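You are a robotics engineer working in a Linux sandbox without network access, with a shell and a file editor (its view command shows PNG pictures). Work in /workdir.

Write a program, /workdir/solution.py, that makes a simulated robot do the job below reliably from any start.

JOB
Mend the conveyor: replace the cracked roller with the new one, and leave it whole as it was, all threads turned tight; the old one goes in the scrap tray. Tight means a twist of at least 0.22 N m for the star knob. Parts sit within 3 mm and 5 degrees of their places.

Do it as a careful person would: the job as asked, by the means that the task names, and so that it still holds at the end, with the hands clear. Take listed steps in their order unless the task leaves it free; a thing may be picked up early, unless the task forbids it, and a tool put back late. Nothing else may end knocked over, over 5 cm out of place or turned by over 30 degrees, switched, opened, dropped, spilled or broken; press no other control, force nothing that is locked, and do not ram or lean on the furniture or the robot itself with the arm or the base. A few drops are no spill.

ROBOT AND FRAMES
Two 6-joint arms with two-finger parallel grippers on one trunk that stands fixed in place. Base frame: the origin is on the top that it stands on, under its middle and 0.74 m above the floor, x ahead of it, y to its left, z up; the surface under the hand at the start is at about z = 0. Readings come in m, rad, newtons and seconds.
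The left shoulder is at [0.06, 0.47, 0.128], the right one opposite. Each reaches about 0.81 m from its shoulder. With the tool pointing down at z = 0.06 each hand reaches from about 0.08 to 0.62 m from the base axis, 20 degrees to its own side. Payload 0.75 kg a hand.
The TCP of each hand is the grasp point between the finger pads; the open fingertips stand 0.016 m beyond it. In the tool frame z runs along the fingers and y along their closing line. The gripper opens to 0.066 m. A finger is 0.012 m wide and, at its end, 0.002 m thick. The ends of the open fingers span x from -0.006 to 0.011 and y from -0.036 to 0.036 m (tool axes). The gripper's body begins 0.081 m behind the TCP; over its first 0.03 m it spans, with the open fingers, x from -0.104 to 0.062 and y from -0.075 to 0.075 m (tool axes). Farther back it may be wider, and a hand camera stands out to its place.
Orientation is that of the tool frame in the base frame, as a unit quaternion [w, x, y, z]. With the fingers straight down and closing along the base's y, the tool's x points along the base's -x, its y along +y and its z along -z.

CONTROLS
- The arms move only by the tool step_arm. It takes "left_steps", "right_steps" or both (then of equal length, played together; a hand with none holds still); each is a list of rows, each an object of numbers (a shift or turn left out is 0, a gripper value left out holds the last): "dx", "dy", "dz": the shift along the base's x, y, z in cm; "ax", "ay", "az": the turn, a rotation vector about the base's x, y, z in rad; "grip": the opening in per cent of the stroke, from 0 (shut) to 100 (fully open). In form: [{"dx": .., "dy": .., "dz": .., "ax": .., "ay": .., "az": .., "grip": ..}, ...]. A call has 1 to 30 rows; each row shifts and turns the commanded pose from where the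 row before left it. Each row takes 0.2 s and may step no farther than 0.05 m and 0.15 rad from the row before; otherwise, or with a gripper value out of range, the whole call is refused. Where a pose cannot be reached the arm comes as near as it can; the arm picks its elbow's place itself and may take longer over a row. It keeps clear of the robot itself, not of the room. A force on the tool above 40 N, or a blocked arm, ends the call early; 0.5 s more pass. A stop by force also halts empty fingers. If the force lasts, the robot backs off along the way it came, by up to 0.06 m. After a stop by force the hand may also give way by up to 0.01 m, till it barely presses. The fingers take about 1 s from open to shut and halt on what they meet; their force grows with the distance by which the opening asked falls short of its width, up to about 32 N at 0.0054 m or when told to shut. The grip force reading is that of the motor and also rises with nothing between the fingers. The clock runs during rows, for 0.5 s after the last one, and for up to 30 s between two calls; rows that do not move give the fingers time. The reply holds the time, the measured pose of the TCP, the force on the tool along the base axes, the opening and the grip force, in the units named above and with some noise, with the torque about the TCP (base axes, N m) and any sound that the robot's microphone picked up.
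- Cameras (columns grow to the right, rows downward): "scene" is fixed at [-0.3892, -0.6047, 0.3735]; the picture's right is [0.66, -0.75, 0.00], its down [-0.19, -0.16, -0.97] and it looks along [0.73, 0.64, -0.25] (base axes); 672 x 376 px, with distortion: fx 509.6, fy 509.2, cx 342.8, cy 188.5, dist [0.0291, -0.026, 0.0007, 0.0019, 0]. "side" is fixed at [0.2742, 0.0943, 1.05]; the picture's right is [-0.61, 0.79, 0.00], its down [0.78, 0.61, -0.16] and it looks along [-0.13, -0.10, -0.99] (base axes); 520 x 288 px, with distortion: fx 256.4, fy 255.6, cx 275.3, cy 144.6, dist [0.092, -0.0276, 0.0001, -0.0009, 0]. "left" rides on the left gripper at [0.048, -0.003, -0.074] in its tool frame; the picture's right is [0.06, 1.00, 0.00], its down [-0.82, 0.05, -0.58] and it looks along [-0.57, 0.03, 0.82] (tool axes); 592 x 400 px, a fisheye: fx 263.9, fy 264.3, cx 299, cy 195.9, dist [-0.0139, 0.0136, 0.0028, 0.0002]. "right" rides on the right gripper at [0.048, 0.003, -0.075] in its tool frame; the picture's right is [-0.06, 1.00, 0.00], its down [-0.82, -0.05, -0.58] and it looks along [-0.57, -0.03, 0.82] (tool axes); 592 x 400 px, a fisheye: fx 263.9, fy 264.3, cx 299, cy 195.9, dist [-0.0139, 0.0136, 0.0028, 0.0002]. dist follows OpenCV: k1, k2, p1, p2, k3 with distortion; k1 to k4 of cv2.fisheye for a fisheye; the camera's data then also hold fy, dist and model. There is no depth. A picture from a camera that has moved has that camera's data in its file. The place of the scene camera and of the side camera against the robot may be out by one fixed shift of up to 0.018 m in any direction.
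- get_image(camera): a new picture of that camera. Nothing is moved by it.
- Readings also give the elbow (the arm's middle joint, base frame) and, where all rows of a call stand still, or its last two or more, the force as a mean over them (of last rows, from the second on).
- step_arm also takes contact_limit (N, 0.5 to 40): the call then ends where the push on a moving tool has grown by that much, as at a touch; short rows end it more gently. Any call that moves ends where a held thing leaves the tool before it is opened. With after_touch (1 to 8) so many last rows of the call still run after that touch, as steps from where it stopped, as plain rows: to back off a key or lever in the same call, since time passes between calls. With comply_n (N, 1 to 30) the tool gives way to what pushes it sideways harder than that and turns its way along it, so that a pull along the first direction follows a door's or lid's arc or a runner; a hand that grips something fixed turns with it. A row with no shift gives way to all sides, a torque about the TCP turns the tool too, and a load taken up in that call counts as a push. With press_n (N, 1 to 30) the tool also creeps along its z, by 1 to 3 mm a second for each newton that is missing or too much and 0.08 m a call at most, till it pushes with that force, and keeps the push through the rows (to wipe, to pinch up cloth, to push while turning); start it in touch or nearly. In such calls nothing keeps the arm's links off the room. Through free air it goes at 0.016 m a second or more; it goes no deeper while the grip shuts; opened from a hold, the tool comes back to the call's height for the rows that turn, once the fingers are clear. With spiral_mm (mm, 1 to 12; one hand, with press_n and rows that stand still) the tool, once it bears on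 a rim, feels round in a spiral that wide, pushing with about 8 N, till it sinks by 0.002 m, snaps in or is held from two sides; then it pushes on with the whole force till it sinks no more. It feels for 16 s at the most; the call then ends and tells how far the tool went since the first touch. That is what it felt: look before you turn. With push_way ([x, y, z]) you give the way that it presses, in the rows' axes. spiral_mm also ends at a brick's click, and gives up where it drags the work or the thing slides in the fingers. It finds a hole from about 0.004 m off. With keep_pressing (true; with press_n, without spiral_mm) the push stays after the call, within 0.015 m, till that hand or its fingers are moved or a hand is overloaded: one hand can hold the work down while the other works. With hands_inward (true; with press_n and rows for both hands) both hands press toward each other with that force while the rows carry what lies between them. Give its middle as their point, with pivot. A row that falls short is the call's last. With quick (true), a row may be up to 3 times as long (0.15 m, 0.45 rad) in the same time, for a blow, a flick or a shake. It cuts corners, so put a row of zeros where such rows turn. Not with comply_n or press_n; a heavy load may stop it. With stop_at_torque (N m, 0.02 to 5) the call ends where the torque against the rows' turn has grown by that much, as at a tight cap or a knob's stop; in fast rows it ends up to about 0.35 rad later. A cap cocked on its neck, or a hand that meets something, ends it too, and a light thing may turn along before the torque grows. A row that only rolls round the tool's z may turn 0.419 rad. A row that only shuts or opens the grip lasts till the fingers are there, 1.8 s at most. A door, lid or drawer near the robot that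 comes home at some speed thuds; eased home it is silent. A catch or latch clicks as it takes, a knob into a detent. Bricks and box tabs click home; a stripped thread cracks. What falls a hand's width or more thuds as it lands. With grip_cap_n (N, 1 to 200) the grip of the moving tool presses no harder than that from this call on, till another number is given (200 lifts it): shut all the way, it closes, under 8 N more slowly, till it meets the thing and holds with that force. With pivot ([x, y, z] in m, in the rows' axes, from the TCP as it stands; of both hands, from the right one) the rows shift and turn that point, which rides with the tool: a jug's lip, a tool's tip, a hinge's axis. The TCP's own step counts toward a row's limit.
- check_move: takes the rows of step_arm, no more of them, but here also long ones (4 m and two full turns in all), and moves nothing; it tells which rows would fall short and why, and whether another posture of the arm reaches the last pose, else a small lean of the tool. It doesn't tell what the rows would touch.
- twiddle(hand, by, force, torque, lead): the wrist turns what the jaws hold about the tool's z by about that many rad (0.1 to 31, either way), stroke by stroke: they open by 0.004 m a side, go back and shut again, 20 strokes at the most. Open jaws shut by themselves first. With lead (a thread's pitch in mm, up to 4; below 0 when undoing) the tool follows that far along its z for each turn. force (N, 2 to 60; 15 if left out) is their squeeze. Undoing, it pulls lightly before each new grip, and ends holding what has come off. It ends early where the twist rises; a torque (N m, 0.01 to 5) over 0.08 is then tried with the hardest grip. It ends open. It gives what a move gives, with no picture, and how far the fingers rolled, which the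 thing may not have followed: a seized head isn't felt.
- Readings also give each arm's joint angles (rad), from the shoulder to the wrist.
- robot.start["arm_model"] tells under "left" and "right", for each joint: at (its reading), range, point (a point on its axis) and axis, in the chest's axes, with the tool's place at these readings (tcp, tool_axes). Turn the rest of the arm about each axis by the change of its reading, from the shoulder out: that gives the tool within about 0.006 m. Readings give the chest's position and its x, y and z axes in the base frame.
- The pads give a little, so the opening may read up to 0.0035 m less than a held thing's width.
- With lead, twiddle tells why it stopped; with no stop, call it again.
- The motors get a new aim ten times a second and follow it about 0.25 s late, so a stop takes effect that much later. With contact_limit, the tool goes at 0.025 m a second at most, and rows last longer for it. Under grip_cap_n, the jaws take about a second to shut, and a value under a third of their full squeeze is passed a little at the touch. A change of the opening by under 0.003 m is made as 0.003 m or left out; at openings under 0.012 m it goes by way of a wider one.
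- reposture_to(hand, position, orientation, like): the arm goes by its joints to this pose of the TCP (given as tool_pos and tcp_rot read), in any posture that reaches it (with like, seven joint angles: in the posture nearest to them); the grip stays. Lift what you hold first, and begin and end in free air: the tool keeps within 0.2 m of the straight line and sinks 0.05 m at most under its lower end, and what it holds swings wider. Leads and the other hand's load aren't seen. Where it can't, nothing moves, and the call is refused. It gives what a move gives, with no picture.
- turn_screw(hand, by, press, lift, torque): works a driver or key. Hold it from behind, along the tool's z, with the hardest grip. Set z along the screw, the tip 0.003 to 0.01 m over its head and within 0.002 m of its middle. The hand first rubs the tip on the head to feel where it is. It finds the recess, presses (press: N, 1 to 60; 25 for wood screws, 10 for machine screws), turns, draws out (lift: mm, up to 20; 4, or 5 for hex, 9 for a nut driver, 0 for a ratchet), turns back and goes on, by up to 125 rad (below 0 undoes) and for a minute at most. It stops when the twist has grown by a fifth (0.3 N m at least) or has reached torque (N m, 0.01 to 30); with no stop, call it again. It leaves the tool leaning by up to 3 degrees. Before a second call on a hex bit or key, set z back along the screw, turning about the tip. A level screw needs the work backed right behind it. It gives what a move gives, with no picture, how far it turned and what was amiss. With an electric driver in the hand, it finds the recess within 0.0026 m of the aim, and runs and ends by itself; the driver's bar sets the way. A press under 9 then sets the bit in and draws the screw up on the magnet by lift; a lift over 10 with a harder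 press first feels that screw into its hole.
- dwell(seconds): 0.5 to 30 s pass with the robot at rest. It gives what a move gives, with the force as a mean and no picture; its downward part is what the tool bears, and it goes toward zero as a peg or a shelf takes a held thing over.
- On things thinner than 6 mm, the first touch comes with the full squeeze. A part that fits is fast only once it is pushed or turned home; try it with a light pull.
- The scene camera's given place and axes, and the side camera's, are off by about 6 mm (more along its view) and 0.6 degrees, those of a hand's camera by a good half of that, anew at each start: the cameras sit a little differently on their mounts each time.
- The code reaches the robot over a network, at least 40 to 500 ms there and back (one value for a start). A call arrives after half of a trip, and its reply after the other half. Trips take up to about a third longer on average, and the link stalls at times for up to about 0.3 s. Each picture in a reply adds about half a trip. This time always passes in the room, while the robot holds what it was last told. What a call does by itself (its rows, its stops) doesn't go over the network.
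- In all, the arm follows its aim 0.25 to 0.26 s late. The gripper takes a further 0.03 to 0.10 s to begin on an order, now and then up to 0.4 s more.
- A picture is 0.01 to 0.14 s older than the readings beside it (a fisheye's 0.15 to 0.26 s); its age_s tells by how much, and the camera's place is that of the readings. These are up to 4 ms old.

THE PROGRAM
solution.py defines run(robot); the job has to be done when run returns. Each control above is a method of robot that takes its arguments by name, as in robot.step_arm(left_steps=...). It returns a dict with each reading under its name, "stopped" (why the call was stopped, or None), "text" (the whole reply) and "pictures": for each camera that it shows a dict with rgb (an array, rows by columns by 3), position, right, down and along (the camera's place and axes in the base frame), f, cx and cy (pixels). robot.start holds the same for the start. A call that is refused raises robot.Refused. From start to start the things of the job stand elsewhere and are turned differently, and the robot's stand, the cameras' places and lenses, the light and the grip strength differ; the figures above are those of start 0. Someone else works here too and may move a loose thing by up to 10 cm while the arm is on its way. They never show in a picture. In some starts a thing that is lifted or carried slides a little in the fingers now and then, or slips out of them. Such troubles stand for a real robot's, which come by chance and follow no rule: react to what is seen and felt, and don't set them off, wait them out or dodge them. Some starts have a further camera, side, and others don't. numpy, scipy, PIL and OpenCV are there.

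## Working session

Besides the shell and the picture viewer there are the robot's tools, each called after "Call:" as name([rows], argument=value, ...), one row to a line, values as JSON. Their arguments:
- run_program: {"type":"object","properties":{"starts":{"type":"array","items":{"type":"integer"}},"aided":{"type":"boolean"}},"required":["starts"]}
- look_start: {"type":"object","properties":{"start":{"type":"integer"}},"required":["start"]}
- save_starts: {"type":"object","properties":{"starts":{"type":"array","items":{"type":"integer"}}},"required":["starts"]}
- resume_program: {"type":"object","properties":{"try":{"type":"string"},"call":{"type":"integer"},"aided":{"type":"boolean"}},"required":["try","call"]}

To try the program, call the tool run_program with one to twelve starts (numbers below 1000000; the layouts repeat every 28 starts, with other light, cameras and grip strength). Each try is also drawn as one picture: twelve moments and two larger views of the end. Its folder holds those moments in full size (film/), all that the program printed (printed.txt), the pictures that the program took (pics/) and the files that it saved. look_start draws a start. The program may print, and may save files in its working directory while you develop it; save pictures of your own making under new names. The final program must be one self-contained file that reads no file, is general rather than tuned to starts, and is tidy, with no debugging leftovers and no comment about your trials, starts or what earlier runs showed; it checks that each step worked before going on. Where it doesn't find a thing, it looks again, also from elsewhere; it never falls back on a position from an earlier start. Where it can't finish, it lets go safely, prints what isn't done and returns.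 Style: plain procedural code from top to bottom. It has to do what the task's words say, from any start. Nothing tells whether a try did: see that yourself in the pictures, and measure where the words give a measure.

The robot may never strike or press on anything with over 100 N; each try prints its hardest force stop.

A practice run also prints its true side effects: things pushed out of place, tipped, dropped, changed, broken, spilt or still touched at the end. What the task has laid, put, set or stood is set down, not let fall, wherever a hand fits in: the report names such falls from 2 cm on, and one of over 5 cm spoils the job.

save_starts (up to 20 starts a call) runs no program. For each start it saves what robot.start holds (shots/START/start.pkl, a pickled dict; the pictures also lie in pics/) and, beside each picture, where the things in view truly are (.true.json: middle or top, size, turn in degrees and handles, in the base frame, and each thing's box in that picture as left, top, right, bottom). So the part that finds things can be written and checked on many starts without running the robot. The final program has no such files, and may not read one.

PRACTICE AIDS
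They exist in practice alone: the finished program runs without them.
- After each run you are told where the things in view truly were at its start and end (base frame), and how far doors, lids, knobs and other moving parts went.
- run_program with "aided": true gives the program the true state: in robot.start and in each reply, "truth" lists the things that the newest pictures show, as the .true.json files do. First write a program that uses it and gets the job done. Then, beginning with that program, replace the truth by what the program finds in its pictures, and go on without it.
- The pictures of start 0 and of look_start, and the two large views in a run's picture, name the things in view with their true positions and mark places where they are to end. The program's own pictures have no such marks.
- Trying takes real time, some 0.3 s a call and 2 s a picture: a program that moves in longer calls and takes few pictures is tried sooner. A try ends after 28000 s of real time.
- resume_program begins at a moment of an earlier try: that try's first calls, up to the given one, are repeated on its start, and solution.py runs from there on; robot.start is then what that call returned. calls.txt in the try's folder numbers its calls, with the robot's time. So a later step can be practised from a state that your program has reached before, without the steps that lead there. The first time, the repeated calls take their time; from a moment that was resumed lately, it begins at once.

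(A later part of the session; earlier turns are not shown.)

```bash
cd /workdir && cat runs/017_start7/o.txt | cut -c1-220 | head -330
```

```text
0 0.0 mount left [48.9, -6.2, -71.2] 0.9827586206896551
0 0.0 mount right [43.0, 3.4, -72.7] 0.8620689655172413
0 0.0 travel right room 125.9 [[395.4, -470.5, 203.8], [250.0, -380.0, 240.0]]
2 3.3 travel left room 203.4 [[318.4, 380.3, 288.5], [237.7, 206.2, 326.5]]
8 10.4 conveyor left 0.65 705 0.74 [184.1, 88.6, -6.6] [1.4, -0.6, -0.3]
8 10.4 conveyor left 0.41 389 0.72 [182.4, 87.8, -5.8] [1.6, -0.3, -0.6]
8 10.4 travel left room 125.9 [[170.0, 205.3, 294.7], [250.0, 380.0, 240.0]]
10 15.8 travel right room 124.2 [[247.5, -382.6, 242.2], [232.6, -203.4, 323.3]]
17 23.9 conveyor right 0.58 511 0.62 [181.3, 78.1, 7.9] [-1.5, -1.4, 0.8]
17 23.9 conveyor right 0.22 208 0.71 [182.2, 87.1, -4.3] [-0.9, -1.2, 1.2]
17 23.9 error left [0.0, 2.4, 3.4] [-1.4, 0.6, -0.2] [180.8, 83.7, 0.0] -0.5
17 23.9 error right [-0.0, -2.4, -15.9] [1.5, 1.4, -1.3] [180.8, 83.7, 0.0] -0.5
17 23.9 hues [0.01 0.37 0.06 0.05]
17 23.9 hues [0.01 0.37 0.06 0.05]
17 23.9 hues [0.01 0.37 0.06 0.05]
17 23.9 hues [0.01 0.37 0.06 0.05]
17 23.9 spot new roller 0.95 0.5 [251.8, -102.4, 15.8] 167.4
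17 23.9 spot new roller 0.88 0.76 [252.7, -108.7, 15.7] 169.1
17 23.9 spot scrap tray 0.85 0.96 [273.2, 391.8, -5.6] 66.1
17 23.9 place near guide [56.0, 192.0] -90.5 room 32.0
17 23.9 place far guide [-32.0, 196.0] 89.5 room 32.0
17 23.9 place near knob [-88.0, 148.0] -0.5 room 40.0
17 23.9 place far knob [-88.0, 212.0] -0.5 room 40.0
17 23.9 ===== take_off near knob left
17 23.9 travel right room 125.3 [[166.2, -205.2, 280.5], [250.0, -380.0, 240.0]]
20 37.1 travel left room 38.1 [[246.9, 385.2, 245.4], [108.8, 84.3, 146.0]]
22 40.8 locate left 397 0.91 [-2.7, 0.9, 4.0] [-1.4, 1.4, 0.3] at [-76.6, -2.2, 142.0]
26 47.8   settle [-0.3, -0.1, 2.0] [-0.4, -0.2, 0.0] 2
30 53.9   settle [0.8, 0.6, -0.6] [0.1, -0.1, -0.1] 2
32 58.8 turned -5.6 rise 0.9 [-0.6, -0.1, 45.6] gap 30.3 twist -0.05 [-1.3 -4.  -2.5]
36 66.5   settle [-0.8, -0.3, 1.0] [-0.1, 0.2, -0.0] 2
38 71.3 turned -5.59 rise 1.8 [0.1, -0.3, 45.1] gap 30.9 twist -0.03 [-0.7  1.1  0.2]
40 76.6   settle [-0.1, -0.3, -0.1] [-0.1, 0.0, 0.2] 1
42 81.8 turned -5.59 rise 2.7 [-0.1, -0.1, 48.6] gap 30.6 twist -0.02 [ 1.  -0.6 -9.8]
44 87.5   settle [-0.6, 0.0, -0.4] [0.1, -0.1, 0.0] 1
46 92.5 turned -5.59 rise 3.6 [-0.4, -0.5, 48.8] gap 30.9 twist -0.08 [-1.1  5.6  2.6]
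47 97.5   settle [-0.3, 0.5, 1.1] [0.3, 0.1, 0.0] 0
49 102.3 turned -5.6 rise 4.5 [0.8, -0.3, 48.2] gap 30.6 twist -0.06 [-0.6  5.4  2.8]
51 108.5   settle [0.3, 0.2, -0.9] [0.3, 0.1, -0.0] 1
53 113.9 turned -5.6 rise 5.3 [-0.9, 0.3, 51.7] gap 30.6 twist -0.04 [ 0.2  0.1 -6.9]
55 119.6   settle [-0.5, 0.0, 0.2] [-0.0, 0.1, 0.1] 1
57 124.5 turned -5.61 rise 6.2 [0.7, 0.1, 50.6] gap 30.3 twist -0.02 [-0.2  2.9  1.5]
58 125.7 pull 3.6 [ 1.3 -3.  -2.5]
59 127.1 choose 1 of 5 room 29.0 stretch 377.8 lean [0.0, 0.0]
59 127.1 travel left room 29.3 [[110.0, 84.6, 150.0], [-88.0, 148.0, 150.0]]
63 133.9 held near knob 51 0.98 [0.8, 1.1, -0.8] [-0.3, 1.6, 4.0]
64 136.4   settle [0.6, 0.3, -0.6] [0.4, 0.0, 0.0] 1
65 137.6   lower 9.6 [-0.4, -0.2, 10.1] [-0.1 -0.6  1.3]
66 138.8   lower 5.6 [-0.0, 0.6, 5.7] [-0.5  0.   0.9]
67 140.2   lower 1.6 [-0.4, -0.6, 2.0] [1.5 2.9 0.4]
68 141.6   lower -2.4 [-0.1, -1.6, 0.3] [-1.  -1.1  8.7]
68 141.6 laid near knob 0.3
71 146.0 ===== take_off far knob left
72 147.2 travel left room 26.8 [[-89.0, 146.7, 92.2], [252.8, 83.1, 146.0]]
74 150.5 locate left 401 0.9 [-1.8, 1.1, 3.2] [-1.1, 0.6, 0.3] at [75.1, -0.3, 143.6]
76 156.7   settle [0.5, 0.1, 0.3] [-0.1, -0.1, 0.0] 1
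77 158.5   settle [0.4, 0.0, -0.4] [0.0, -0.1, 0.0] 0
79 163.6 turned -5.59 rise 0.9 [0.7, 0.6, 45.1] gap 30.3 twist -0.03 [0.4 1.2 2.1]
81 168.8   settle [0.5, -0.4, -0.6] [-0.3, -0.3, 0.3] 1
83 173.6 turned -5.59 rise 1.8 [-1.4, 0.8, 47.8] gap 30.3 twist -0.04 [ 0.2  0.5 -7.1]
85 179.3   settle [-0.1, -0.1, 0.0] [0.1, -0.0, 0.0] 1
87 184.4 turned -5.59 rise 2.7 [0.9, 0.1, 46.8] gap 30.3 twist -0.04 [0.1 0.2 1. ]
89 189.7   settle [0.8, -0.2, 1.1] [-0.1, 0.1, 0.1] 1
91 194.7 turned -5.59 rise 3.6 [-1.2, 0.8, 47.3] gap 30.3 twist -0.05 [  0.6  -2.5 -14.1]
95 203.2   settle [0.2, -0.9, 1.1] [-0.1, -0.0, -0.3] 2
97 208.2 turned -5.6 rise 4.5 [0.2, 1.1, 48.1] gap 30.9 twist -0.01 [ 0.6 -2.7  0.1]
100 214.6   settle [-0.4, -0.0, 0.9] [0.1, 0.1, 0.2] 2
102 219.7 turned -5.59 rise 5.3 [-0.4, 0.2, 49.4] gap 30.3 twist 0.03 [-2.   6.2  0.8]
103 224.5   settle [0.0, 0.2, 1.3] [-0.3, -0.1, 0.0] 0
105 229.5 turned -5.59 rise 6.2 [-0.5, -0.5, 49.3] gap 30.9 twist -0.01 [-2.2  3.7  0.3]
106 230.7 pull 3.6 [ 0.8  0.  -2.7]
107 232.1 choose 2 of 5 room 29.0 stretch 322.5 lean [0.0, 0.0]
107 232.1 travel left room 29.0 [[253.0, 84.4, 150.0], [-88.0, 212.0, 150.0]]
112 246.9 held far knob 51 0.93 [-0.4, -0.0, -3.5] [-0.7, -1.9, 24.2]
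113 250.1   settle [-0.6, 0.0, -0.4] [0.1, -0.2, 0.2] 1
114 251.2   lower 9.4 [0.2, 0.3, 9.6] [ 0.4 -0.4  3.2]
115 252.4   lower 5.4 [0.3, 0.2, 5.6] [-0.5 -0.7  2.4]
116 253.7   lower 1.4 [0.4, 0.5, 1.0] [0.5 0.5 1.5]
117 254.8   lower -2.6 [0.2, -0.3, -0.2] [ 0.8  2.4 11.3]
117 254.8 laid far knob -0.2
120 259.3 ===== take_off near guide left
121 260.6 choose 0 of 2 room 7.7 stretch 422.5 lean [0.0, 0.0]
121 260.6 travel left room 28.1 [[-89.1, 214.7, 90.3], [123.8, 84.2, 124.0]]
123 266.1 locate left 367 0.86 [-2.6, 0.6, 3.7] [-1.4, 1.4, 0.3] at [-59.0, 0.8, 123.8]
124 268.1   settle [0.2, -0.6, 1.0] [0.6, -0.1, -0.1] 1
128 273.9   settle [0.5, 2.0, -2.4] [0.6, 0.1, -0.1] 2
129 275.1 grasped near guide 3.3 33.5
130 277.1 choose 0 of 1 room 10.5 stretch 300.3 lean [0.1, -0.6]
130 277.1 travel left room 17.9 [[123.0, 89.1, 120.0], [55.5, 190.0, 120.0]]
134 282.8 held near guide 82 0.98 [-0.3, -0.8, -0.8] [0.9, -0.9, -0.3]
135 284.9   settle [0.4, 0.1, 0.9] [-0.2, 0.0, 0.5] 1
136 286.1   lower 8.1 [-0.4, 1.1, 5.5] [-0.1  1.2  0. ]
137 287.4   lower 4.1 [-0.1, 0.3, 2.9] [-0.2 -0.5  0.7]
138 288.6   lower 0.1 [-0.3, 0.3, -1.1] [ 0.  -1.   2.2]
139 289.8   lower -3.9 [0.2, 0.3, -1.8] [ 1.5  3.1 18.3]
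139 289.8 laid near guide -1.8
142 294.2 ===== take_off far guide left
143 295.2 choose 1 of 2 room 7.7 stretch 454.1 lean [0.0, 0.0]
143 295.2 travel left room 17.9 [[54.0, 190.8, 77.2], [237.8, 83.2, 124.0]]
145 297.7 locate left 412 0.89 [-0.8, -0.6, 2.6] [-1.4, 1.5, 0.2] at [58.3, -0.0, 118.5]
148 302.3   settle [-0.5, 1.0, -0.7] [0.4, 0.1, 0.1] 2
152 308.6   settle [-1.0, -0.0, -1.8] [0.1, 0.1, -0.0] 2
153 310.1 grasped far guide 3.3 33.2
154 312.1 choose 0 of 1 room 13.4 stretch 310.1 lean [0.1, -0.1]
154 312.1 travel left room 26.0 [[237.4, 85.3, 120.0], [237.4, 196.0, 120.0], [-31.0, 196.0, 120.0]]
159 320.7 held far guide 115 0.97 [-2.0, 2.5, -0.1] [-2.0, -2.1, 0.1]
160 322.9   settle [0.2, -0.5, 0.6] [0.3, 0.2, -0.3] 1
161 324.2   lower 8.4 [-0.1, 0.7, 7.5] [ 0.1  0.1 -0.3]
162 325.4   lower 4.4 [0.2, -0.4, 2.7] [ 0.1 -0.7 -1.3]
163 326.8   lower 0.4 [-0.3, -0.8, -0.2] [-0.4  0.4  2.4]
164 328.0   lower -3.6 [-0.3, -1.1, -3.6] [ 0.  -1.3  2.2]
165 329.3   lower -7.6 [-0.4, -0.9, -5.3] [-0.1  1.   7.7]
165 329.3 laid far guide -5.3
168 333.7 ===== scrap cracked roller left
169 335.1 choose 21 of 294 room 11.2 stretch 452.8 lean [0.0, 0.0]
169 335.1 travel left room 17.5 [[-30.5, 192.8, 90.0], [180.5, 53.7, 98.0]]
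173 342.3 locate left 260 0.92 [-2.6, 0.5, 3.6] [-0.9, 1.4, 0.4] at [-3.2, -29.2, 97.2]
175 345.6   settle [-0.2, 1.2, -0.3] [0.0, -0.1, -0.2] 2
179 352.0   settle [1.3, -0.8, 0.4] [-0.4, -0.1, -0.0] 2
180 353.3 grasped cracked roller 30.9 30.6
181 355.1 choose 3 of 14 room -16.4 stretch 267.0 lean [-6.8, 2.9]
181 355.1 travel left room 27.0 [[179.4, 53.4, 105.0], [272.7, 390.6, 131.1]]
184 360.9 tray 0.73 [-7.6, 3.2, 6.1] [0.5, -0.2, 0.1]
184 360.9 choose 3 of 14 room -16.4 stretch 261.2 lean [-6.8, 2.9]
184 360.9 travel left room 17.5 [[268.4, 392.3, 132.6], [265.1, 393.8, 75.0]]
186 363.2 held cracked roller 77 1.0 [0.2, -0.8, 0.3] [0.0, 0.1, 0.1]
187 365.4   settle [0.9, -0.3, 0.1] [0.1, -0.1, 0.0] 1
188 366.6   lower 8.9 [-0.9, 0.2, 8.4] [-1.2 -0.6  1.1]
189 367.8   lower 4.9 [-0.8, 0.0, 5.2] [0.1 0.3 1.6]
190 369.0   lower 0.9 [-0.7, 0.1, 2.9] [-1.8  1.5 17.7]
190 369.0 laid cracked roller 2.9
193 373.5 ===== put_in new roller right
193 373.5 travel left room 22.5 [[272.3, 391.3, 77.4], [250.0, 380.0, 240.0]]
196 380.0 choose 3 of 42 room 6.7 stretch 428.7 lean [0.0, 0.0]
196 380.0 travel right room 50.9 [[249.1, -379.8, 235.1], [252.7, -108.7, 107.7]]
199 384.1 look new roller 0.39 [-0.4, 2.4, 0.1] [-0.0, -0.0, -0.3] 15.8
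199 384.1 spot new roller 0.87 0.39 [252.3, -106.3, 15.9] 168.9
199 384.1 spot new roller 0.44 0.15 [288.6, -113.0, 16.0] 169.7
199 384.1 spot new roller 0.37 0.05 [211.3, -97.8, 15.7] 173.2
200 386.1 travel right room 52.2 [[252.7, -109.0, 109.1], [232.6, -203.4, 323.3]]
206 393.1 spot new roller 0.96 0.65 [250.7, -100.7, 15.0] 168.6
206 393.1 choose 3 of 42 room 6.0 stretch 434.5 lean [0.0, 0.0]
206 393.1 travel right room 46.0 [[165.1, -200.6, 297.1], [250.7, -100.7, 107.0]]
209 398.1 look new roller 0.38 [2.2, -1.0, -0.0] [-0.0, -0.0, 0.1] 15.0
209 398.1 spot new roller 0.89 0.41 [252.2, -105.4, 16.0] 169.2
209 398.1 spot new roller 0.44 0.03 [210.4, -96.7, 15.5] 172.6
209 398.1 spot new roller 0.39 0.17 [288.7, -112.1, 15.9] 169.9
210 400.1 travel right room 45.8 [[250.6, -102.2, 106.1], [232.6, -203.4, 323.3]]
216 407.5 spot new roller 0.94 0.74 [250.7, -100.2, 14.0] 168.4
216 407.5 choose 3 of 42 room 5.0 stretch 434.7 lean [0.0, 0.0]
216 407.5 travel right room 44.8 [[166.7, -201.8, 298.0], [250.7, -100.2, 106.0]]
218 411.3 look new roller 0.4 [1.7, -1.8, 0.0] [0.0, 0.0, 0.3] 14.0
218 411.3 spot new roller 0.88 0.41 [251.7, -105.4, 16.0] 169.1
218 411.3 spot new roller 0.42 0.15 [288.6, -112.3, 16.0] 169.6
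218 411.3 spot new roller 0.4 0.3 [210.3, -97.2, 16.2] 168.5
219 413.2 travel right room 44.0 [[248.8, -102.9, 103.6], [232.6, -203.4, 323.3]]
225 420.4 spot new roller 0.96 0.64 [251.1, -101.0, 15.3] 168.7
225 420.4 choose 3 of 42 room 6.3 stretch 434.5 lean [0.0, 0.0]
225 420.4 travel right room 46.3 [[166.5, -201.7, 297.4], [251.1, -101.0, 107.3]]
228 425.5 look new roller 0.4 [1.8, -0.7, -0.0] [-0.0, -0.0, 0.0] 15.3
228 425.5 spot new roller 0.89 0.4 [252.2, -105.3, 16.0] 169.0
228 425.5 spot new roller 0.44 0.05 [210.4, -97.0, 15.4] 172.9
228 425.5 spot new roller 0.39 0.15 [289.0, -112.3, 15.9] 169.4
229 427.4 travel right room 45.4 [[251.0, -101.8, 105.8], [232.6, -203.4, 323.3]]
236 435.9 spot new roller 0.96 0.64 [250.7, -100.7, 15.2] 168.5
236 435.9 choose 3 of 42 room 6.2 stretch 434.6 lean [0.0, 0.0]
236 435.9 travel right room 46.1 [[165.5, -201.9, 298.2], [250.7, -100.7, 107.2]]
238 439.7 look new roller 0.4 [1.9, -1.1, -0.0] [0.0, 0.0, 0.1] 15.2
238 439.7 spot new roller 0.87 0.41 [251.9, -105.3, 16.0] 168.8
238 439.7 spot new roller 0.42 0.17 [287.2, -112.0, 16.0] 169.3
238 439.7 spot new roller 0.39 0.3 [209.8, -96.9, 16.1] 168.4
239 441.7 travel right room 45.6 [[249.7, -103.7, 105.1], [232.6, -203.4, 323.3]]
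245 448.9 spot new roller 0.96 0.58 [251.3, -101.2, 15.6] 167.9
245 448.9 TROUBLE the new roller is not seen clearly
247 452.9 ===== put_in new roller right
248 453.9 choose 3 of 42 room 6.6 stretch 434.5 lean [0.0, 0.0]
248 453.9 travel right room 46.7 [[182.0, -201.0, 322.0], [251.3, -101.2, 107.6]]
251 457.8 look new roller 0.38 [1.0, -1.1, 0.0] [-0.0, -0.0, 0.9] 15.7
251 457.8 spot new roller 0.88 0.41 [251.6, -105.9, 16.0] 169.4
251 457.8 spot new roller 0.42 0.15 [287.3, -112.3, 16.0] 170.1
251 457.8 spot new roller 0.41 0.01 [206.9, -97.1, 15.5] 172.9
252 459.8 travel right room 37.3 [[244.6, -106.1, 91.9], [232.6, -203.4, 323.3]]
259 468.3 spot new roller 0.95 0.62 [251.7, -101.7, 15.4] 168.9
259 468.3 choose 3 of 42 room 6.4 stretch 434.2 lean [0.0, 0.0]
259 468.3 travel right room 46.7 [[166.3, -205.1, 290.5], [251.7, -101.7, 107.4]]
262 473.4 look new roller 0.39 [1.2, 0.2, -0.0] [-0.0, -0.0, -0.2] 15.3
262 473.4 spot new roller 0.89 0.4 [252.3, -105.0, 16.0] 169.3
262 473.4 spot new roller 0.44 0.33 [212.6, -97.3, 16.0] 168.7
262 473.4 spot new roller 0.38 0.15 [289.5, -112.0, 15.9] 169.6
263 475.4 travel right room 44.4 [[251.4, -100.4, 105.5], [232.6, -203.4, 323.3]]
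270 484.0 spot new roller 0.96 0.5 [251.6, -100.9, 15.9] 167.4
270 484.0 spot new roller 0.93 0.76 [251.8, -99.2, 14.6] 168.2
270 484.0 choose 3 of 42 room 5.6 stretch 436.3 lean [0.0, 0.0]
270 484.0 travel right room 44.8 [[168.1, -204.1, 294.0], [251.8, -99.2, 106.6]]
273 489.0 look new roller 0.39 [1.3, -1.9, 0.1] [-0.0, -0.0, 0.6] 14.7
273 489.0 spot new roller 0.87 0.41 [252.5, -104.7, 16.0] 169.2
273 489.0 spot new roller 0.44 0.33 [214.7, -97.2, 16.2] 168.6
273 489.0 spot new roller 0.38 0.13 [291.1, -108.5, 16.0] 168.5
274 490.9 travel right room 41.8 [[252.8, -96.6, 104.7], [232.6, -203.4, 323.3]]
281 499.4 spot new roller 0.95 0.6 [250.6, -101.5, 15.2] 168.2
281 499.4 choose 3 of 42 room 6.2 stretch 433.9 lean [0.0, 0.0]
281 499.4 travel right room 46.5 [[168.8, -203.8, 295.3], [250.6, -101.5, 107.2]]
284 504.4 look new roller 0.31 [1.9, -1.0, -0.4] [0.0, 0.0, 3.3] 14.7
284 504.4 spot new roller 0.87 0.4 [252.4, -104.8, 16.0] 169.0
284 504.4 spot new roller 0.44 0.32 [213.5, -97.2, 16.1] 168.7
284 504.4 spot new roller 0.38 0.13 [291.4, -111.8, 16.0] 170.0
285 506.4 travel right room 44.7 [[251.9, -98.4, 106.9], [232.6, -203.4, 323.3]]
292 515.0 spot new roller 0.95 0.53 [250.9, -101.6, 15.6] 167.6
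292 515.0 choose 3 of 42 room 6.6 stretch 434.0 lean [0.0, 0.0]
292 515.0 travel right room 46.9 [[167.1, -204.4, 292.6], [250.9, -101.6, 107.6]]
295 519.8 look new roller 0.25 [1.8, -1.0, -0.6] [0.0, 0.0, 3.7] 15.0
295 519.8 spot new roller 0.88 0.39 [252.4, -104.6, 16.0] 169.1
295 519.8 spot new roller 0.44 0.3 [212.9, -96.9, 16.0] 168.6
295 519.8 spot new roller 0.38 0.13 [292.0, -108.8, 16.0] 168.5
296 521.8 travel right room 44.9 [[252.5, -99.8, 106.5], [232.6, -203.4, 323.3]]
303 530.3 spot new roller 0.95 0.5 [251.3, -101.0, 15.8] 167.4
303 530.3 TROUBLE the new roller is not seen clearly
305 534.0 ===== put_in new roller right
306 535.1 choose 3 of 42 room 6.8 stretch 434.8 lean [0.0, 0.0]
306 535.1 travel right room 46.7 [[187.5, -207.5, 319.5], [251.3, -101.0, 107.8]]
309 539.0 look new roller 0.4 [1.5, -0.0, -0.0] [-0.0, -0.0, 1.4] 15.7
309 539.0 spot new roller 0.86 0.4 [252.1, -104.7, 16.0] 168.9
309 539.0 spot new roller 0.43 0.32 [213.5, -97.1, 16.1] 168.5
309 539.0 spot new roller 0.37 0.13 [290.0, -111.7, 15.9] 169.6
310 540.9 travel right room 42.4 [[250.2, -97.3, 104.5], [232.6, -203.4, 323.3]]
317 549.4 spot new roller 0.95 0.66 [251.9, -102.7, 15.5] 168.4
317 549.4 choose 3 of 42 room 6.5 stretch 433.5 lean [0.0, 0.0]
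317 549.4 travel right room 47.4 [[169.5, -205.4, 289.1], [251.9, -102.7, 107.5]]
320 554.4 look new roller 0.41 [0.9, -1.8, -0.1] [0.0, 0.0, 0.3] 15.5
320 554.4 spot new roller 0.86 0.44 [242.7, -98.5, 15.5] 168.7
320 554.4 spot new roller 0.44 0.15 [287.5, -107.5, 16.0] 168.3
320 554.4 spot new roller 0.37 0.25 [208.8, -95.7, 16.0] 168.5
321 556.3 travel right room 40.5 [[256.2, -94.2, 104.2], [232.6, -203.4, 323.3]]
328 564.9 spot new roller 0.96 0.63 [250.9, -101.6, 15.2] 169.1
328 564.9 choose 3 of 42 room 6.2 stretch 433.9 lean [0.0, 0.0]
328 564.9 travel right room 46.6 [[170.5, -204.3, 293.2], [250.9, -101.6, 107.2]]
331 569.9 look new roller 0.28 [2.2, -0.8, -0.5] [-0.0, -0.0, 2.3] 14.7
331 569.9 spot new roller 0.86 0.27 [253.2, -102.4, 15.5] 171.5
331 569.9 spot new roller 0.44 0.15 [288.8, -107.8, 16.0] 168.5
331 569.9 spot new roller 0.37 0.25 [208.9, -95.8, 16.0] 168.6
332 571.8 travel right room 41.6 [[255.5, -94.5, 105.3], [232.6, -203.4, 323.3]]
339 580.5 spot new roller 0.95 0.65 [251.2, -101.9, 15.6] 169.0
339 580.5 choose 3 of 42 room 6.6 stretch 433.9 lean [0.0, 0.0]
339 580.5 travel right room 47.0 [[170.4, -204.4, 293.3], [251.2, -101.9, 107.6]]
342 585.6 look new roller 0.27 [1.9, -0.8, -0.5] [-0.0, -0.0, 2.4] 15.1
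342 585.6 spot new roller 0.87 0.41 [252.6, -104.8, 16.0] 168.9
342 585.6 spot new roller 0.43 0.3 [213.9, -97.1, 16.1] 168.6
342 585.6 spot new roller 0.38 0.15 [290.4, -108.5, 16.0] 168.5
343 587.6 travel right room 42.8 [[255.3, -95.3, 106.1], [232.6, -203.4, 323.3]]
350 595.9 spot new roller 0.95 0.63 [251.9, -99.9, 15.2] 168.0
350 595.9 choose 3 of 42 room 6.2 stretch 435.8 lean [0.0, 0.0]
350 595.9 travel right room 45.6 [[171.0, -203.8, 293.2], [251.9, -99.9, 107.2]]
353 601.0 look new roller 0.39 [2.1, -0.2, -0.1] [0.0, 0.0, 0.6] 15.1
353 601.0 spot new roller 0.87 0.3 [242.6, -100.2, 15.2] 171.7
353 601.0 spot new roller 0.44 0.04 [284.8, -106.5, 15.4] 173.1
353 601.0 spot new roller 0.37 0.19 [207.8, -90.9, 15.9] 169.0
354 602.9 travel right room 40.0 [[258.2, -90.0, 105.1], [232.6, -203.4, 323.3]]
361 611.3 spot new roller 0.95 0.65 [251.1, -102.4, 15.5] 169.0
361 611.3 TROUBLE the new roller is not seen clearly
363 615.3 ===== put_in new roller right
364 616.3 choose 3 of 42 room 6.5 stretch 433.4 lean [0.0, 0.0]
364 616.3 travel right room 47.2 [[194.8, -209.6, 319.7], [251.1, -102.4, 107.5]]
367 620.2 look new roller 0.27 [1.5, -0.4, -0.6] [-0.0, -0.0, 2.6] 14.9
367 620.2 spot new roller 0.87 0.4 [252.3, -104.9, 16.0] 168.8
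367 620.2 spot new roller 0.44 0.29 [213.6, -97.2, 16.1] 168.5
367 620.2 spot new roller 0.37 0.13 [290.3, -111.9, 16.0] 169.6
368 622.1 travel right room 35.3 [[252.6, -97.4, 96.8], [232.6, -203.4, 323.3]]
375 630.7 spot new roller 0.96 0.49 [251.1, -101.5, 15.4] 167.4
375 630.7 spot new roller 0.95 0.58 [252.8, -100.1, 16.1] 168.1
375 630.7 choose 3 of 42 room 7.1 stretch 436.2 lean [0.0, 0.0]
375 630.7 travel right room 46.5 [[169.8, -204.8, 287.3], [252.8, -100.1, 108.1]]
378 635.9 look new roller 0.39 [1.3, -0.2, -0.1] [0.0, 0.0, 0.6] 16.0
378 635.9 spot new roller 0.86 0.47 [243.0, -98.3, 15.4] 168.8
378 635.9 spot new roller 0.44 0.15 [288.7, -107.4, 16.0] 168.5
378 635.9 spot new roller 0.37 0.17 [206.4, -91.1, 15.9] 169.1
379 637.8 travel right room 37.4 [[259.2, -92.4, 101.6], [232.6, -203.4, 323.3]]
386 646.2 spot new roller 0.96 0.63 [251.7, -101.7, 15.3] 168.8
386 646.2 choose 3 of 42 room 6.3 stretch 434.2 lean [0.0, 0.0]
386 646.2 travel right room 46.7 [[172.4, -203.3, 293.1], [251.7, -101.7, 107.3]]
389 651.1 look new roller 0.25 [1.6, -0.3, -0.6] [0.0, 0.0, 2.8] 14.8
389 651.1 spot new roller 0.87 0.47 [242.8, -98.1, 15.4] 168.7
389 651.1 spot new roller 0.44 0.16 [288.6, -107.2, 16.0] 168.5
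389 651.1 spot new roller 0.37 0.23 [206.9, -91.0, 15.9] 169.2
390 653.1 travel right room 38.1 [[258.5, -89.9, 103.2], [232.6, -203.4, 323.3]]
397 661.5 spot new roller 0.94 0.72 [251.8, -100.1, 14.4] 169.3
397 661.5 choose 3 of 42 room 5.4 stretch 435.4 lean [0.0, 0.0]
397 661.5 travel right room 45.1 [[173.3, -203.9, 292.9], [251.8, -100.1, 106.4]]
400 666.8 look new roller 0.39 [2.0, -0.1, -0.1] [0.0, 0.0, -0.7] 14.3
400 666.8 spot new roller 0.86 0.48 [242.8, -97.8, 15.3] 168.7
400 666.8 spot new roller 0.44 0.03 [286.6, -106.7, 15.4] 173.3
400 666.8 spot new roller 0.36 0.19 [208.2, -90.9, 15.9] 169.0
401 668.8 travel right room 37.1 [[260.1, -87.5, 102.8], [232.6, -203.4, 323.3]]
408 677.3 spot new roller 0.96 0.56 [251.4, -101.6, 15.4] 167.8
408 677.3 choose 3 of 42 room 6.4 stretch 434.2 lean [0.0, 0.0]
408 677.3 travel right room 46.7 [[172.1, -203.3, 293.1], [251.4, -101.6, 107.4]]
411 682.3 look new roller 0.4 [1.8, -2.0, -0.1] [0.0, 0.0, 0.9] 15.4
411 682.3 spot new roller 0.88 0.31 [242.7, -99.9, 15.2] 171.9
411 682.3 spot new roller 0.44 0.15 [286.1, -109.7, 16.0] 169.5
411 682.3 spot new roller 0.38 0.25 [209.5, -90.9, 16.0] 169.1
412 684.2 travel right room 38.5 [[259.8, -86.7, 104.2], [232.6, -203.4, 323.3]]
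419 692.7 spot new roller 0.96 0.67 [251.6, -101.9, 15.5] 168.7
419 692.7 TROUBLE the new roller is not seen clearly
```

```bash
cd /workdir && awk '/put_in new roller/{f=1} f' runs/017_start13/o.txt | cut -c1-170 | head -150; cat runs/017_start13/printed.txt | head -20; ls runs/017_start13
```

```text
real 476 cpu 17 pics 11
Traceback (most recent call last):
  File "solution.py", line 1338, in run
    try: _run(r)
         ~~~~^^^
  File "solution.py", line 1288, in run
    persist(take_off, fitter, thing)
    ~~~~~~~^^^^^^^^^^^^^^^^^^^^^^^^^
  File "solution.py", line 1265, in persist
    raise last
  File "solution.py", line 1256, in persist
    return step(arm, *things)
  File "solution.py", line 1186, in take_off
    unscrew(arm, thing)
    ~~~~~~~^^^^^^^^^^^^
  File "solution.py", line 1146, in unscrew
calls.txt
film
film.png
o.txt
pics
printed.txt
rec.pkl
solution.py
```

```bash
cd /workdir && sed -n 14,80p runs/017_start13/o.txt | cut -c1-150; echo ------; awk '/put_in new roller/{f=1} f' runs/017_start0/o.txt | cut -c1-150 | head -140
```

```text
17 19.4 hues [0.19 0.39 0.17 0.17]
17 19.4 hues [0.19 0.39 0.17 0.17]
17 19.4 hues [0.19 0.39 0.17 0.17]
17 19.4 spot new roller 0.94 0.93 [297.7, -189.9, 14.2] 165.1
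17 19.4 spot scrap tray 0.81 0.68 [372.1, 230.3, -2.8] 84.3
17 19.4 place near guide [156.0, -116.0] -90.5 room 32.8
17 19.4 place far guide [68.0, -152.0] 89.5 room 32.0
17 19.4 place near knob [12.0, -148.0] -0.5 room 40.0
17 19.4 place far knob [348.0, -300.0] -0.5 room 40.0
17 19.4 ===== take_off near knob right
18 30.0 travel right room 38.1 [[168.1, -200.1, 289.3], [213.0, -18.4, 146.0]]
21 34.5 locate right 463 0.94 [3.3, 1.3, -0.7] [0.4, 1.4, -0.9] at [-69.3, -1.3, 141.2]
25 40.6   settle [1.0, -0.6, 1.1] [0.2, 0.3, 0.2] 2
29 45.6   settle [-1.8, 0.3, -1.3] [0.1, 0.4, 0.2] 2
31 50.1 turned -5.6 rise 0.9 [-0.1, 0.4, 46.3] gap 30.4 twist -0.04 [ 0.8  3.1 -0.4]
33 55.0   settle [0.9, -0.4, -0.7] [-0.1, 0.2, -0.1] 1
35 59.5 turned -5.59 rise 1.8 [0.1, 0.2, 46.8] gap 30.9 twist -0.06 [ 0.1 -1.5  1.6]
38 65.4   settle [0.9, 0.2, -0.1] [-0.3, -0.1, -0.1] 2
40 69.9 turned -5.59 rise 2.7 [-1.2, 0.4, 48.0] gap 30.4 twist -0.04 [1.7 3.3 0.8]
42 74.7   settle [-0.5, -0.8, -1.0] [0.1, 0.1, -0.1] 1
44 79.0 turned -5.59 rise 3.6 [0.7, 0.0, 49.5] gap 30.4 twist -0.05 [-1.  -1.2  1.3]
46 83.8   settle [0.3, -0.1, 0.2] [0.0, -0.1, 0.1] 1
48 88.0 turned -5.59 rise 4.4 [-0.9, 1.2, 51.0] gap 30.3 twist -0.03 [ 1.1  2.  -1.2]
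50 92.8   settle [0.2, 0.0, -0.2] [-0.1, -0.1, 0.2] 1
52 97.5 turned -5.59 rise 5.3 [0.1, -0.7, 49.9] gap 30.3 twist -0.02 [-1.8 -2.2  6.5]
54 102.6   settle [0.5, -0.2, 0.5] [0.1, 0.1, -0.1] 1
56 107.1 turned -5.6 rise 6.2 [-0.2, 0.8, 57.0] gap 30.4 twist -0.03 [ 1.   3.1 -0.2]
57 108.1 pull 6.0 [ 0.2  0.7 -2.8]
58 109.4 choose 4 of 5 room 29.0 stretch 347.3 lean [0.0, 0.0]
58 109.4 travel right room 29.4 [[211.7, -16.3, 150.0], [12.0, -148.0, 150.0]]
62 115.4 held near knob 44 0.94 [1.9, 0.7, -0.8] [0.0, 0.5, -58.9]
63 119.2   settle [1.2, 1.8, 0.1] [0.1, -1.1, -0.4] 1
64 120.3   lower 8.9 [-1.7, -0.8, 9.0] [ 1.2 -3.1  0.4]
65 121.5   lower 4.9 [-1.3, -1.1, 5.1] [0.  0.9 1.6]
66 122.5   lower 0.9 [-1.3, -1.8, 2.0] [-0.7 -0.1  8.4]
67 123.4   lower -3.1 [-1.3, -0.2, 1.8] [ 0.1 -4.2 12.9]
67 123.4 laid near knob 1.8
70 127.1 ===== take_off far knob right
71 128.2 travel right room 28.3 [[10.1, -146.1, 95.5], [357.0, -19.6, 146.0]]
74 132.2 locate right 378 0.86 [4.2, 0.6, -0.3] [0.7, 1.4, -0.7] at [72.8, 0.8, 143.6]
78 138.7   settle [-0.1, -0.4, -0.2] [0.1, 0.2, 0.1] 2
79 141.0   settle [0.7, 0.1, 0.4] [-0.1, 0.3, 0.2] 0
81 145.3 turned -5.59 rise 0.9 [-0.3, -0.6, 44.6] gap 30.3 twist -0.02 [0.1 0.8 8.5]
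82 149.0 STOP stopped in row 13 (right hand): the arm was blocked (hand on something outside); the commanded pose is now the measured one
85 152.3   settle [-0.6, 0.6, -0.3] [-0.4, -0.0, 0.1] 2
87 156.0 turned -3.7 rise 1.5 [0.4, 2.3, 46.5] gap 30.3 twist -0.07 [ 5.8  9.  10.3]
88 160.3 STOP stopped in row 14 (right hand): the arm was blocked (hand on something outside); the commanded pose is now the measured one
91 163.8   settle [0.1, -0.3, -0.4] [-0.1, 0.0, 0.1] 2
93 167.5 turned -3.7 rise 2.1 [-0.0, 2.4, 47.9] gap 30.3 twist -0.02 [ 8.7 11.9 -0.3]
97 174.9   settle [1.3, -1.8, -11.4] [0.1, 0.2, 15.4] 2
97 174.9 TROUBLE the fingers do not get round the far knob
99 176.7 ===== take_off far knob right
100 177.6 travel right room 19.6 [[356.0, -17.8, 118.9], [357.0, -19.6, 146.0]]
103 185.0 locate right 379 0.87 [3.5, 0.6, -0.5] [0.7, 1.4, -0.7] at [71.0, -2.4, 124.0]
107 191.1   settle [1.7, 2.0, 15.9] [-1.1, 0.8, -0.3] 2
111 195.9   settle [1.7, 1.3, 11.5] [0.4, -0.3, -0.0] 2
111 195.9 TROUBLE the fingers do not get round the far knob
113 198.4 ===== take_off far knob right
114 199.3 travel right room 22.8 [[354.5, -23.3, 129.7], [357.0, -19.6, 146.0]]
117 206.3 locate right 425 0.87 [3.5, 0.4, 1.4] [0.8, 1.4, -0.7] at [69.3, -1.4, 137.5]
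121 212.4   settle [0.9, 3.2, 6.0] [-0.1, 0.2, -0.0] 2
125 217.2   settle [0.5, 1.0, 2.2] [0.1, -0.3, 0.0] 2
127 221.7 turned -5.59 rise 3.0 [-1.6, 0.1, 47.1] gap 30.9 twist -0.0 [1.1 3.6 1.7]
130 227.6   settle [0.7, -0.9, -0.2] [-0.3, 0.1, -0.1] 2
132 232.1 turned -5.58 rise 3.8 [-0.3, 2.3, 48.7] gap 30.3 twist -0.06 [1.  2.2 9.3]
136 239.8   settle [-9.4, 17.3, 11.3] [2.8, -1.3, -0.7] 2
136 239.8 TROUBLE the fingers do not get round the far knob
------
280 445.3 ===== put_in new roller right
280 445.3 travel left room 18.8 [[366.9, 296.9, 73.9], [250.0, 380.0, 240.0]]
283 450.2 choose 0 of 42 room 6.2 stretch 221.7 lean [0.0, 0.0]
283 450.2 travel right room 66.2 [[253.3, -381.7, 244.6], [207.4, -345.0, 107.2]]
285 452.1 look new roller 0.88 [-2.4, 5.7, -4.3] [0.0, -0.1, 0.1] 10.9
286 453.6 choose 0 of 42 room 1.9 stretch 221.6 lean [0.0, 0.0]
286 453.6 travel right room 26.3 [[206.0, -345.0, 109.8], [205.0, -339.2, 62.9]]
288 454.9 near new roller 0.93 [0.7, -1.3, 1.1] [0.2, -0.3, -0.1]
289 456.2   settle [0.2, -0.1, 0.5] [-0.3, -0.1, 0.1] 1
290 458.1   settle [0.2, -0.3, 0.1] [-0.3, -0.3, -0.1] 0
291 459.0 grasped new roller 30.4 30.3
292 460.8 choose 0 of 14 room 10.9 stretch 473.3 lean [-0.1, 0.4]
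292 460.8 travel right room 20.7 [[205.3, -340.8, 105.0], [235.3, -53.7, 105.0]]
296 466.7 locate right 142 0.81 [1.0, 2.9, -2.2] [1.6, -1.7, -0.5] at [1.3, -27.9, 97.6]
296 466.7 held new roller 71 0.92 [-1.0, 0.4, -1.9] [-0.0, 0.2, 0.3]
298 469.7   settle [-1.3, 0.3, -0.9] [0.2, 0.1, -0.0] 2
299 469.7 locate right 134 0.95 [1.2, 3.3, -2.2] [1.5, -1.8, -0.4] at [0.4, -29.9, 76.0]
299 469.7 held new roller 70 0.91 [-0.0, 0.1, -0.1] [-0.0, 0.1, -0.1]
304 475.3   settle [0.2, -0.1, 0.5] [0.1, -0.0, 0.0] 4
305 476.9   lower 19.5 [0.8, 0.6, 18.5] [0.4 1.2 0.6]
306 477.9   lower 15.5 [0.1, 0.6, 14.6] [0.7 0.4 0.9]
307 478.9   lower 11.5 [0.5, 0.6, 10.5] [0.3 0.7 1.1]
308 479.8   lower 7.5 [-0.2, 0.6, 6.8] [0.6 0.6 0.4]
309 480.8   lower 3.5 [0.2, -0.0, 2.8] [0.  0.8 1.2]
310 481.8   lower -0.5 [0.2, 0.0, -0.1] [ 0.2 -0.6  2.8]
311 482.7   lower -4.5 [0.2, 0.3, -0.4] [-2.5 -2.2 13.5]
311 482.7 home new roller -0.4 [0.2, 0.4, -0.4]
316 487.6 locate right 172 0.85 [1.2, 3.2, -2.4] [1.8, -1.8, -0.3] at [0.5, -31.5, 97.7]
316 487.6 check new roller 0.96 [0.6, -0.5, -0.5] [-0.0, -0.3, -0.2]
316 487.6 ===== put_in far guide right
317 488.6 choose 0 of 2 room 13.0 stretch 301.5 lean [0.0, 0.0]
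317 488.6 travel right room 21.4 [[235.7, -55.3, 98.1], [11.8, -193.0, 114.0]]
320 493.0 look far guide 1.0 [2.7, -5.2, 2.1] [-0.8, -0.8, -0.2] 2.1
321 494.6 choose 0 of 2 room 15.1 stretch 297.0 lean [0.0, 0.0]
321 494.6 travel right room 32.9 [[11.3, -192.1, 112.6], [14.5, -198.3, 76.1]]
323 495.8 near far guide 1.0 [-1.2, -0.5, 0.2] [-0.5, -0.3, 0.1]
325 498.1   settle [0.2, -0.1, 0.5] [0.4, -0.2, -0.1] 2
326 500.0   settle [0.6, 0.0, 0.6] [0.2, -0.3, 0.1] 0
327 501.1 grasped far guide 3.4 31.7
328 502.7 choose 0 of 1 room 7.4 stretch 530.7 lean [-0.3, -0.2]
328 502.7 travel right room 22.5 [[12.4, -200.5, 105.0], [292.1, -24.7, 119.4]]
332 509.3 locate right 151 0.96 [0.8, 2.8, -2.6] [1.4, -2.1, -0.5] at [52.6, 2.2, 112.9]
332 509.3 held far guide 85 1.0 [-1.0, 0.9, 0.7] [-0.8, -0.2, 0.2]
334 511.7   settle [0.4, -0.5, 1.1] [0.0, -0.3, 0.0] 2
335 511.7 locate right 118 0.94 [0.9, 3.9, -2.3] [1.0, -2.2, -0.4] at [56.6, 0.7, 99.3]
335 511.7 held far guide 83 0.97 [-0.7, 0.1, -0.0] [-0.1, 0.2, 0.0]
337 513.9   settle [0.4, 0.1, 0.2] [-0.1, -0.0, -0.0] 2
338 515.7   lower 16.8 [-0.5, 0.4, 14.7] [ 0.3 -0.2  4.5]
339 517.1   lower 12.8 [-0.1, -0.1, 14.1] [ 3.1  5.2 -1.4]
340 518.8   lower 8.8 [-0.3, -0.8, 5.5] [0.5 1.6 1.3]
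341 519.8   lower 4.8 [-1.2, -0.6, 1.8] [ 0.1 -2.9 -0.4]
342 521.2   lower 0.8 [-0.2, -0.5, 1.2] [3.2 6.2 0.1]
343 522.9   lower -3.2 [-0.3, -0.4, 0.8] [-0.6 -3.4 14.6]
343 522.9 home far guide 0.8 [-0.4, -0.3, 0.8]
348 528.4 locate right 250 0.92 [0.2, 4.0, -1.8] [1.3, -2.2, -0.7] at [53.6, -2.3, 126.1]
348 528.4 check far guide 0.96 [0.0, 0.7, 0.6] [-0.5, -0.4, -0.3]
348 528.4 ===== put_in near guide right
349 529.5 choose 1 of 2 room 13.0 stretch 372.3 lean [0.0, 0.0]
349 529.5 travel right room 31.1 [[289.0, -26.8, 126.5], [99.3, -115.5, 114.0]]
352 532.6 look near guide 1.0 [1.9, -2.6, -2.8] [-0.3, -0.5, -0.4] -2.8
353 534.2 choose 1 of 2 room 10.2 stretch 369.4 lean [0.0, 0.0]
353 534.2 travel right room 32.8 [[100.7, -116.2, 109.8], [101.2, -118.0, 71.2]]
355 535.4 near near guide 1.0 [-1.0, 1.0, 0.8] [-0.1, -0.2, 0.0]
358 538.7   settle [0.7, 0.4, 1.1] [0.2, 0.1, -0.4] 2
361 542.5   settle [0.8, 0.5, 0.1] [0.1, 0.1, -0.0] 2
362 543.4 grasped near guide 3.2 32.2
363 545.0 choose 0 of 1 room 7.3 stretch 488.4 lean [0.1, -0.1]
363 545.0 travel right room 20.0 [[99.8, -119.5, 75.0], [177.9, -23.9, 119.9]]
366 548.4 locate right 237 0.89 [-3.2, 6.0, -4.4] [1.6, -2.4, -0.6] at [-62.0, -0.5, 113.9]
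366 548.4 held near guide 88 0.97 [-1.7, 1.0, -1.3] [-0.5, 0.3, 0.1]
368 550.7   settle [0.3, 0.2, 1.4] [0.3, -0.1, -0.2] 2
369 550.7 locate right 182 0.83 [-2.5, 5.4, -3.3] [2.1, -2.2, -0.7] at [-56.5, -3.1, 98.3]
369 550.7 held near guide 94 1.0 [-0.9, -0.1, -0.2] [0.2, 0.3, 0.0]
369 550.7   settle [-0.5, -0.3, 0.1] [0.0, -0.2, -0.1] 0
370 552.5   lower 16.9 [-0.6, 1.7, 15.5] [-1.  -0.9 -0.3]
371 553.6   lower 12.9 [-0.7, 1.9, 15.3] [ 1.   3.2 -0.9]
372 555.2   lower 8.9 [0.7, 2.0, 12.4] [-0.3 -3.9  8.8]
372 555.2 home near guide 12.4 [0.7, 2.3, 12.5]
374 557.7   settle [1.3, -0.4, 1.5] [0.1, -0.1, -0.1] 1
375 557.7 locate right 194 0.9 [-0.9, 6.7, -3.8] [2.1, -1.9, -0.7] at [-56.6, -1.8, 96.4]
375 557.7 held near guide 88 0.96 [-0.6, -0.0, -0.4] [-0.0, 0.2, 0.0]
380 562.9   settle [0.1, -0.1, 0.2] [-0.0, 0.0, -0.1] 4
381 564.2   lower 16.8 [1.0, 1.0, 17.1] [ 0.9  0.2 -0.2]
382 565.2   lower 12.8 [1.0, 1.4, 13.9] [ 0.3  1.2 -0.1]
383 566.1   lower 8.8 [1.2, 2.2, 12.7] [-1.1  0.5  6.9]
383 566.1 home near guide 12.7 [1.2, 2.5, 12.7]
384 567.7   settle [0.6, -1.3, -0.3] [-0.5, -0.0, 0.1] 0
385 567.7 locate right 188 0.86 [-1.8, 5.2, -3.2] [1.9, -1.8, -0.6] at [-57.0, -4.2, 99.0]
385 567.7 held near guide 90 1.0 [-0.4, -0.1, -0.3] [-0.0, 0.2, -0.1]
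390 573.0   settle [0.3, 0.7, -0.0] [0.2, -0.0, -0.0] 4
391 574.6   lower 17.0 [0.1, 1.1, 17.8] [-0.1  1.3  0.6]
392 575.5   lower 13.0 [0.9, 0.8, 13.8] [0.3 1.  0.1]
393 576.5   lower 9.0 [1.5, 1.1, 13.1] [ 0.5 -0.4 11.2]
393 576.5 home near guide 13.1 [3.0, 1.3, 13.2]
395 579.0   settle [0.0, -0.4, -1.0] [-0.4, 0.2, 0.3] 1
396 579.0 locate right 191 0.85 [-1.5, 5.5, -2.6] [2.1, -1.7, -0.6] at [-58.3, -3.9, 99.4]
396 579.0 held near guide 94 1.0 [-0.4, -0.1, -0.1] [0.1, 0.1, 0.0]
401 584.2   settle [0.2, -0.3, -1.7] [-0.1, 0.1, 0.1] 4
402 585.8   lower 18.7 [0.2, 0.2, 19.6] [0.4 1.2 0.4]
403 586.7   lower 14.7 [-0.4, 0.3, 15.3] [ 0.4  0.5 -0.3]
404 587.7   lower 10.7 [-0.3, 0.8, 14.2] [-0.6  1.4  6.4]
404 587.7 home near guide 14.2 [-1.9, 0.9, 14.3]
406 590.2   settle [0.6, 0.3, 1.9] [0.3, -0.1, -0.4] 1
407 590.2 locate right 176 0.82 [-1.8, 5.2, -2.7] [2.0, -1.7, -0.6] at [-58.0, -3.6, 95.6]
407 590.2 held near guide 93 1.0 [-0.2, -0.0, -0.1] [0.0, 0.1, -0.1]
411 594.4   settle [-0.3, 0.1, -0.4] [-0.1, 0.0, -0.1] 4
412 596.1   lower 17.4 [-0.2, -0.6, 15.6] [-1.  -2.5 -0.8]
413 597.1   lower 13.4 [-0.4, -0.9, 14.4] [-1.9 -2.4  4.3]
414 598.0   lower 9.4 [0.4, 0.8, 14.2] [-0.4 -2.6  5.7]
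414 598.0 home near guide 14.2 [0.4, 2.9, 14.3]
416 600.6   settle [-1.1, -0.5, -0.1] [-0.2, -0.1, 0.0] 1
417 600.6 locate right 173 0.88 [-1.5, 5.5, -2.5] [2.0, -1.6, -0.6] at [-55.7, -6.5, 97.8]
417 600.6 held near guide 94 1.0 [-0.2, -0.0, -0.1] [0.1, 0.1, 0.0]
419 602.8   settle [-0.3, 0.0, -0.4] [-0.1, 0.1, -0.0] 2
420 604.3   lower 17.4 [-0.5, 0.2, 17.8] [ 0.2  1.2 -0.2]
421 605.3   lower 13.4 [-0.5, -0.3, 14.5] [ 0.  -0.7  3.3]
422 606.3   lower 9.4 [-0.2, 0.8, 14.2] [-0.2 -1.2 10. ]
422 606.3 home near guide 14.2 [-0.2, -0.9, 14.3]
423 607.8 TROUBLE the near guide does not go into its seat
424 609.4 choose 0 of 1 room 10.2 stretch 363.0 lean [0.2, 1.2]
424 609.4 travel right room 24.0 [[178.7, -29.7, 129.0], [99.9, -121.5, 71.4]]
427 612.4 held near guide 96 1.0 [-0.2, 0.0, 0.2] [0.2, -0.0, 0.1]
428 613.9   settle [1.0, -0.7, -0.2] [0.0, 0.0, 0.1] 1
429 614.9   lower 9.2 [-0.5, 1.2, 9.5] [-0.2  1.5  1. ]
430 615.9   lower 5.2 [0.4, 1.3, 5.5] [0.3 1.  0.6]
431 616.8   lower 1.2 [0.2, 0.7, 1.2] [0.2 0.5 2.3]
432 617.8   lower -2.8 [0.2, 1.1, -0.7] [ 0.  -2.4 16.4]
432 617.8 laid near guide -0.7
435 621.5 ===== put_in near guide right
436 622.9 choose 1 of 2 room 13.0 stretch 374.4 lean [0.0, 0.0]
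436 622.9 travel right room 25.9 [[101.9, -119.7, 90.0], [100.1, -114.7, 114.0]]
439 625.0 look near guide 1.0 [1.0, -4.6, -2.3] [-0.2, -0.2, -0.1] -2.3
440 626.6 choose 1 of 2 room 10.7 stretch 369.5 lean [0.0, 0.0]
440 626.6 travel right room 32.9 [[101.5, -113.5, 113.6], [101.1, -119.2, 71.7]]
442 627.8 near near guide 1.0 [-0.7, 0.5, 0.3] [-0.1, -0.1, 0.1]
443 629.1   settle [0.4, 0.1, -1.0] [0.1, -0.0, -0.1] 1
445 632.0   settle [-0.1, -0.3, -0.6] [0.0, -0.1, -0.1] 1
446 633.1 grasped near guide 3.2 32.4
447 634.7 choose 0 of 1 room 8.3 stretch 490.5 lean [-0.1, -0.0]
447 634.7 travel right room 20.0 [[100.6, -118.7, 75.0], [178.7, -23.1, 120.6]]
```

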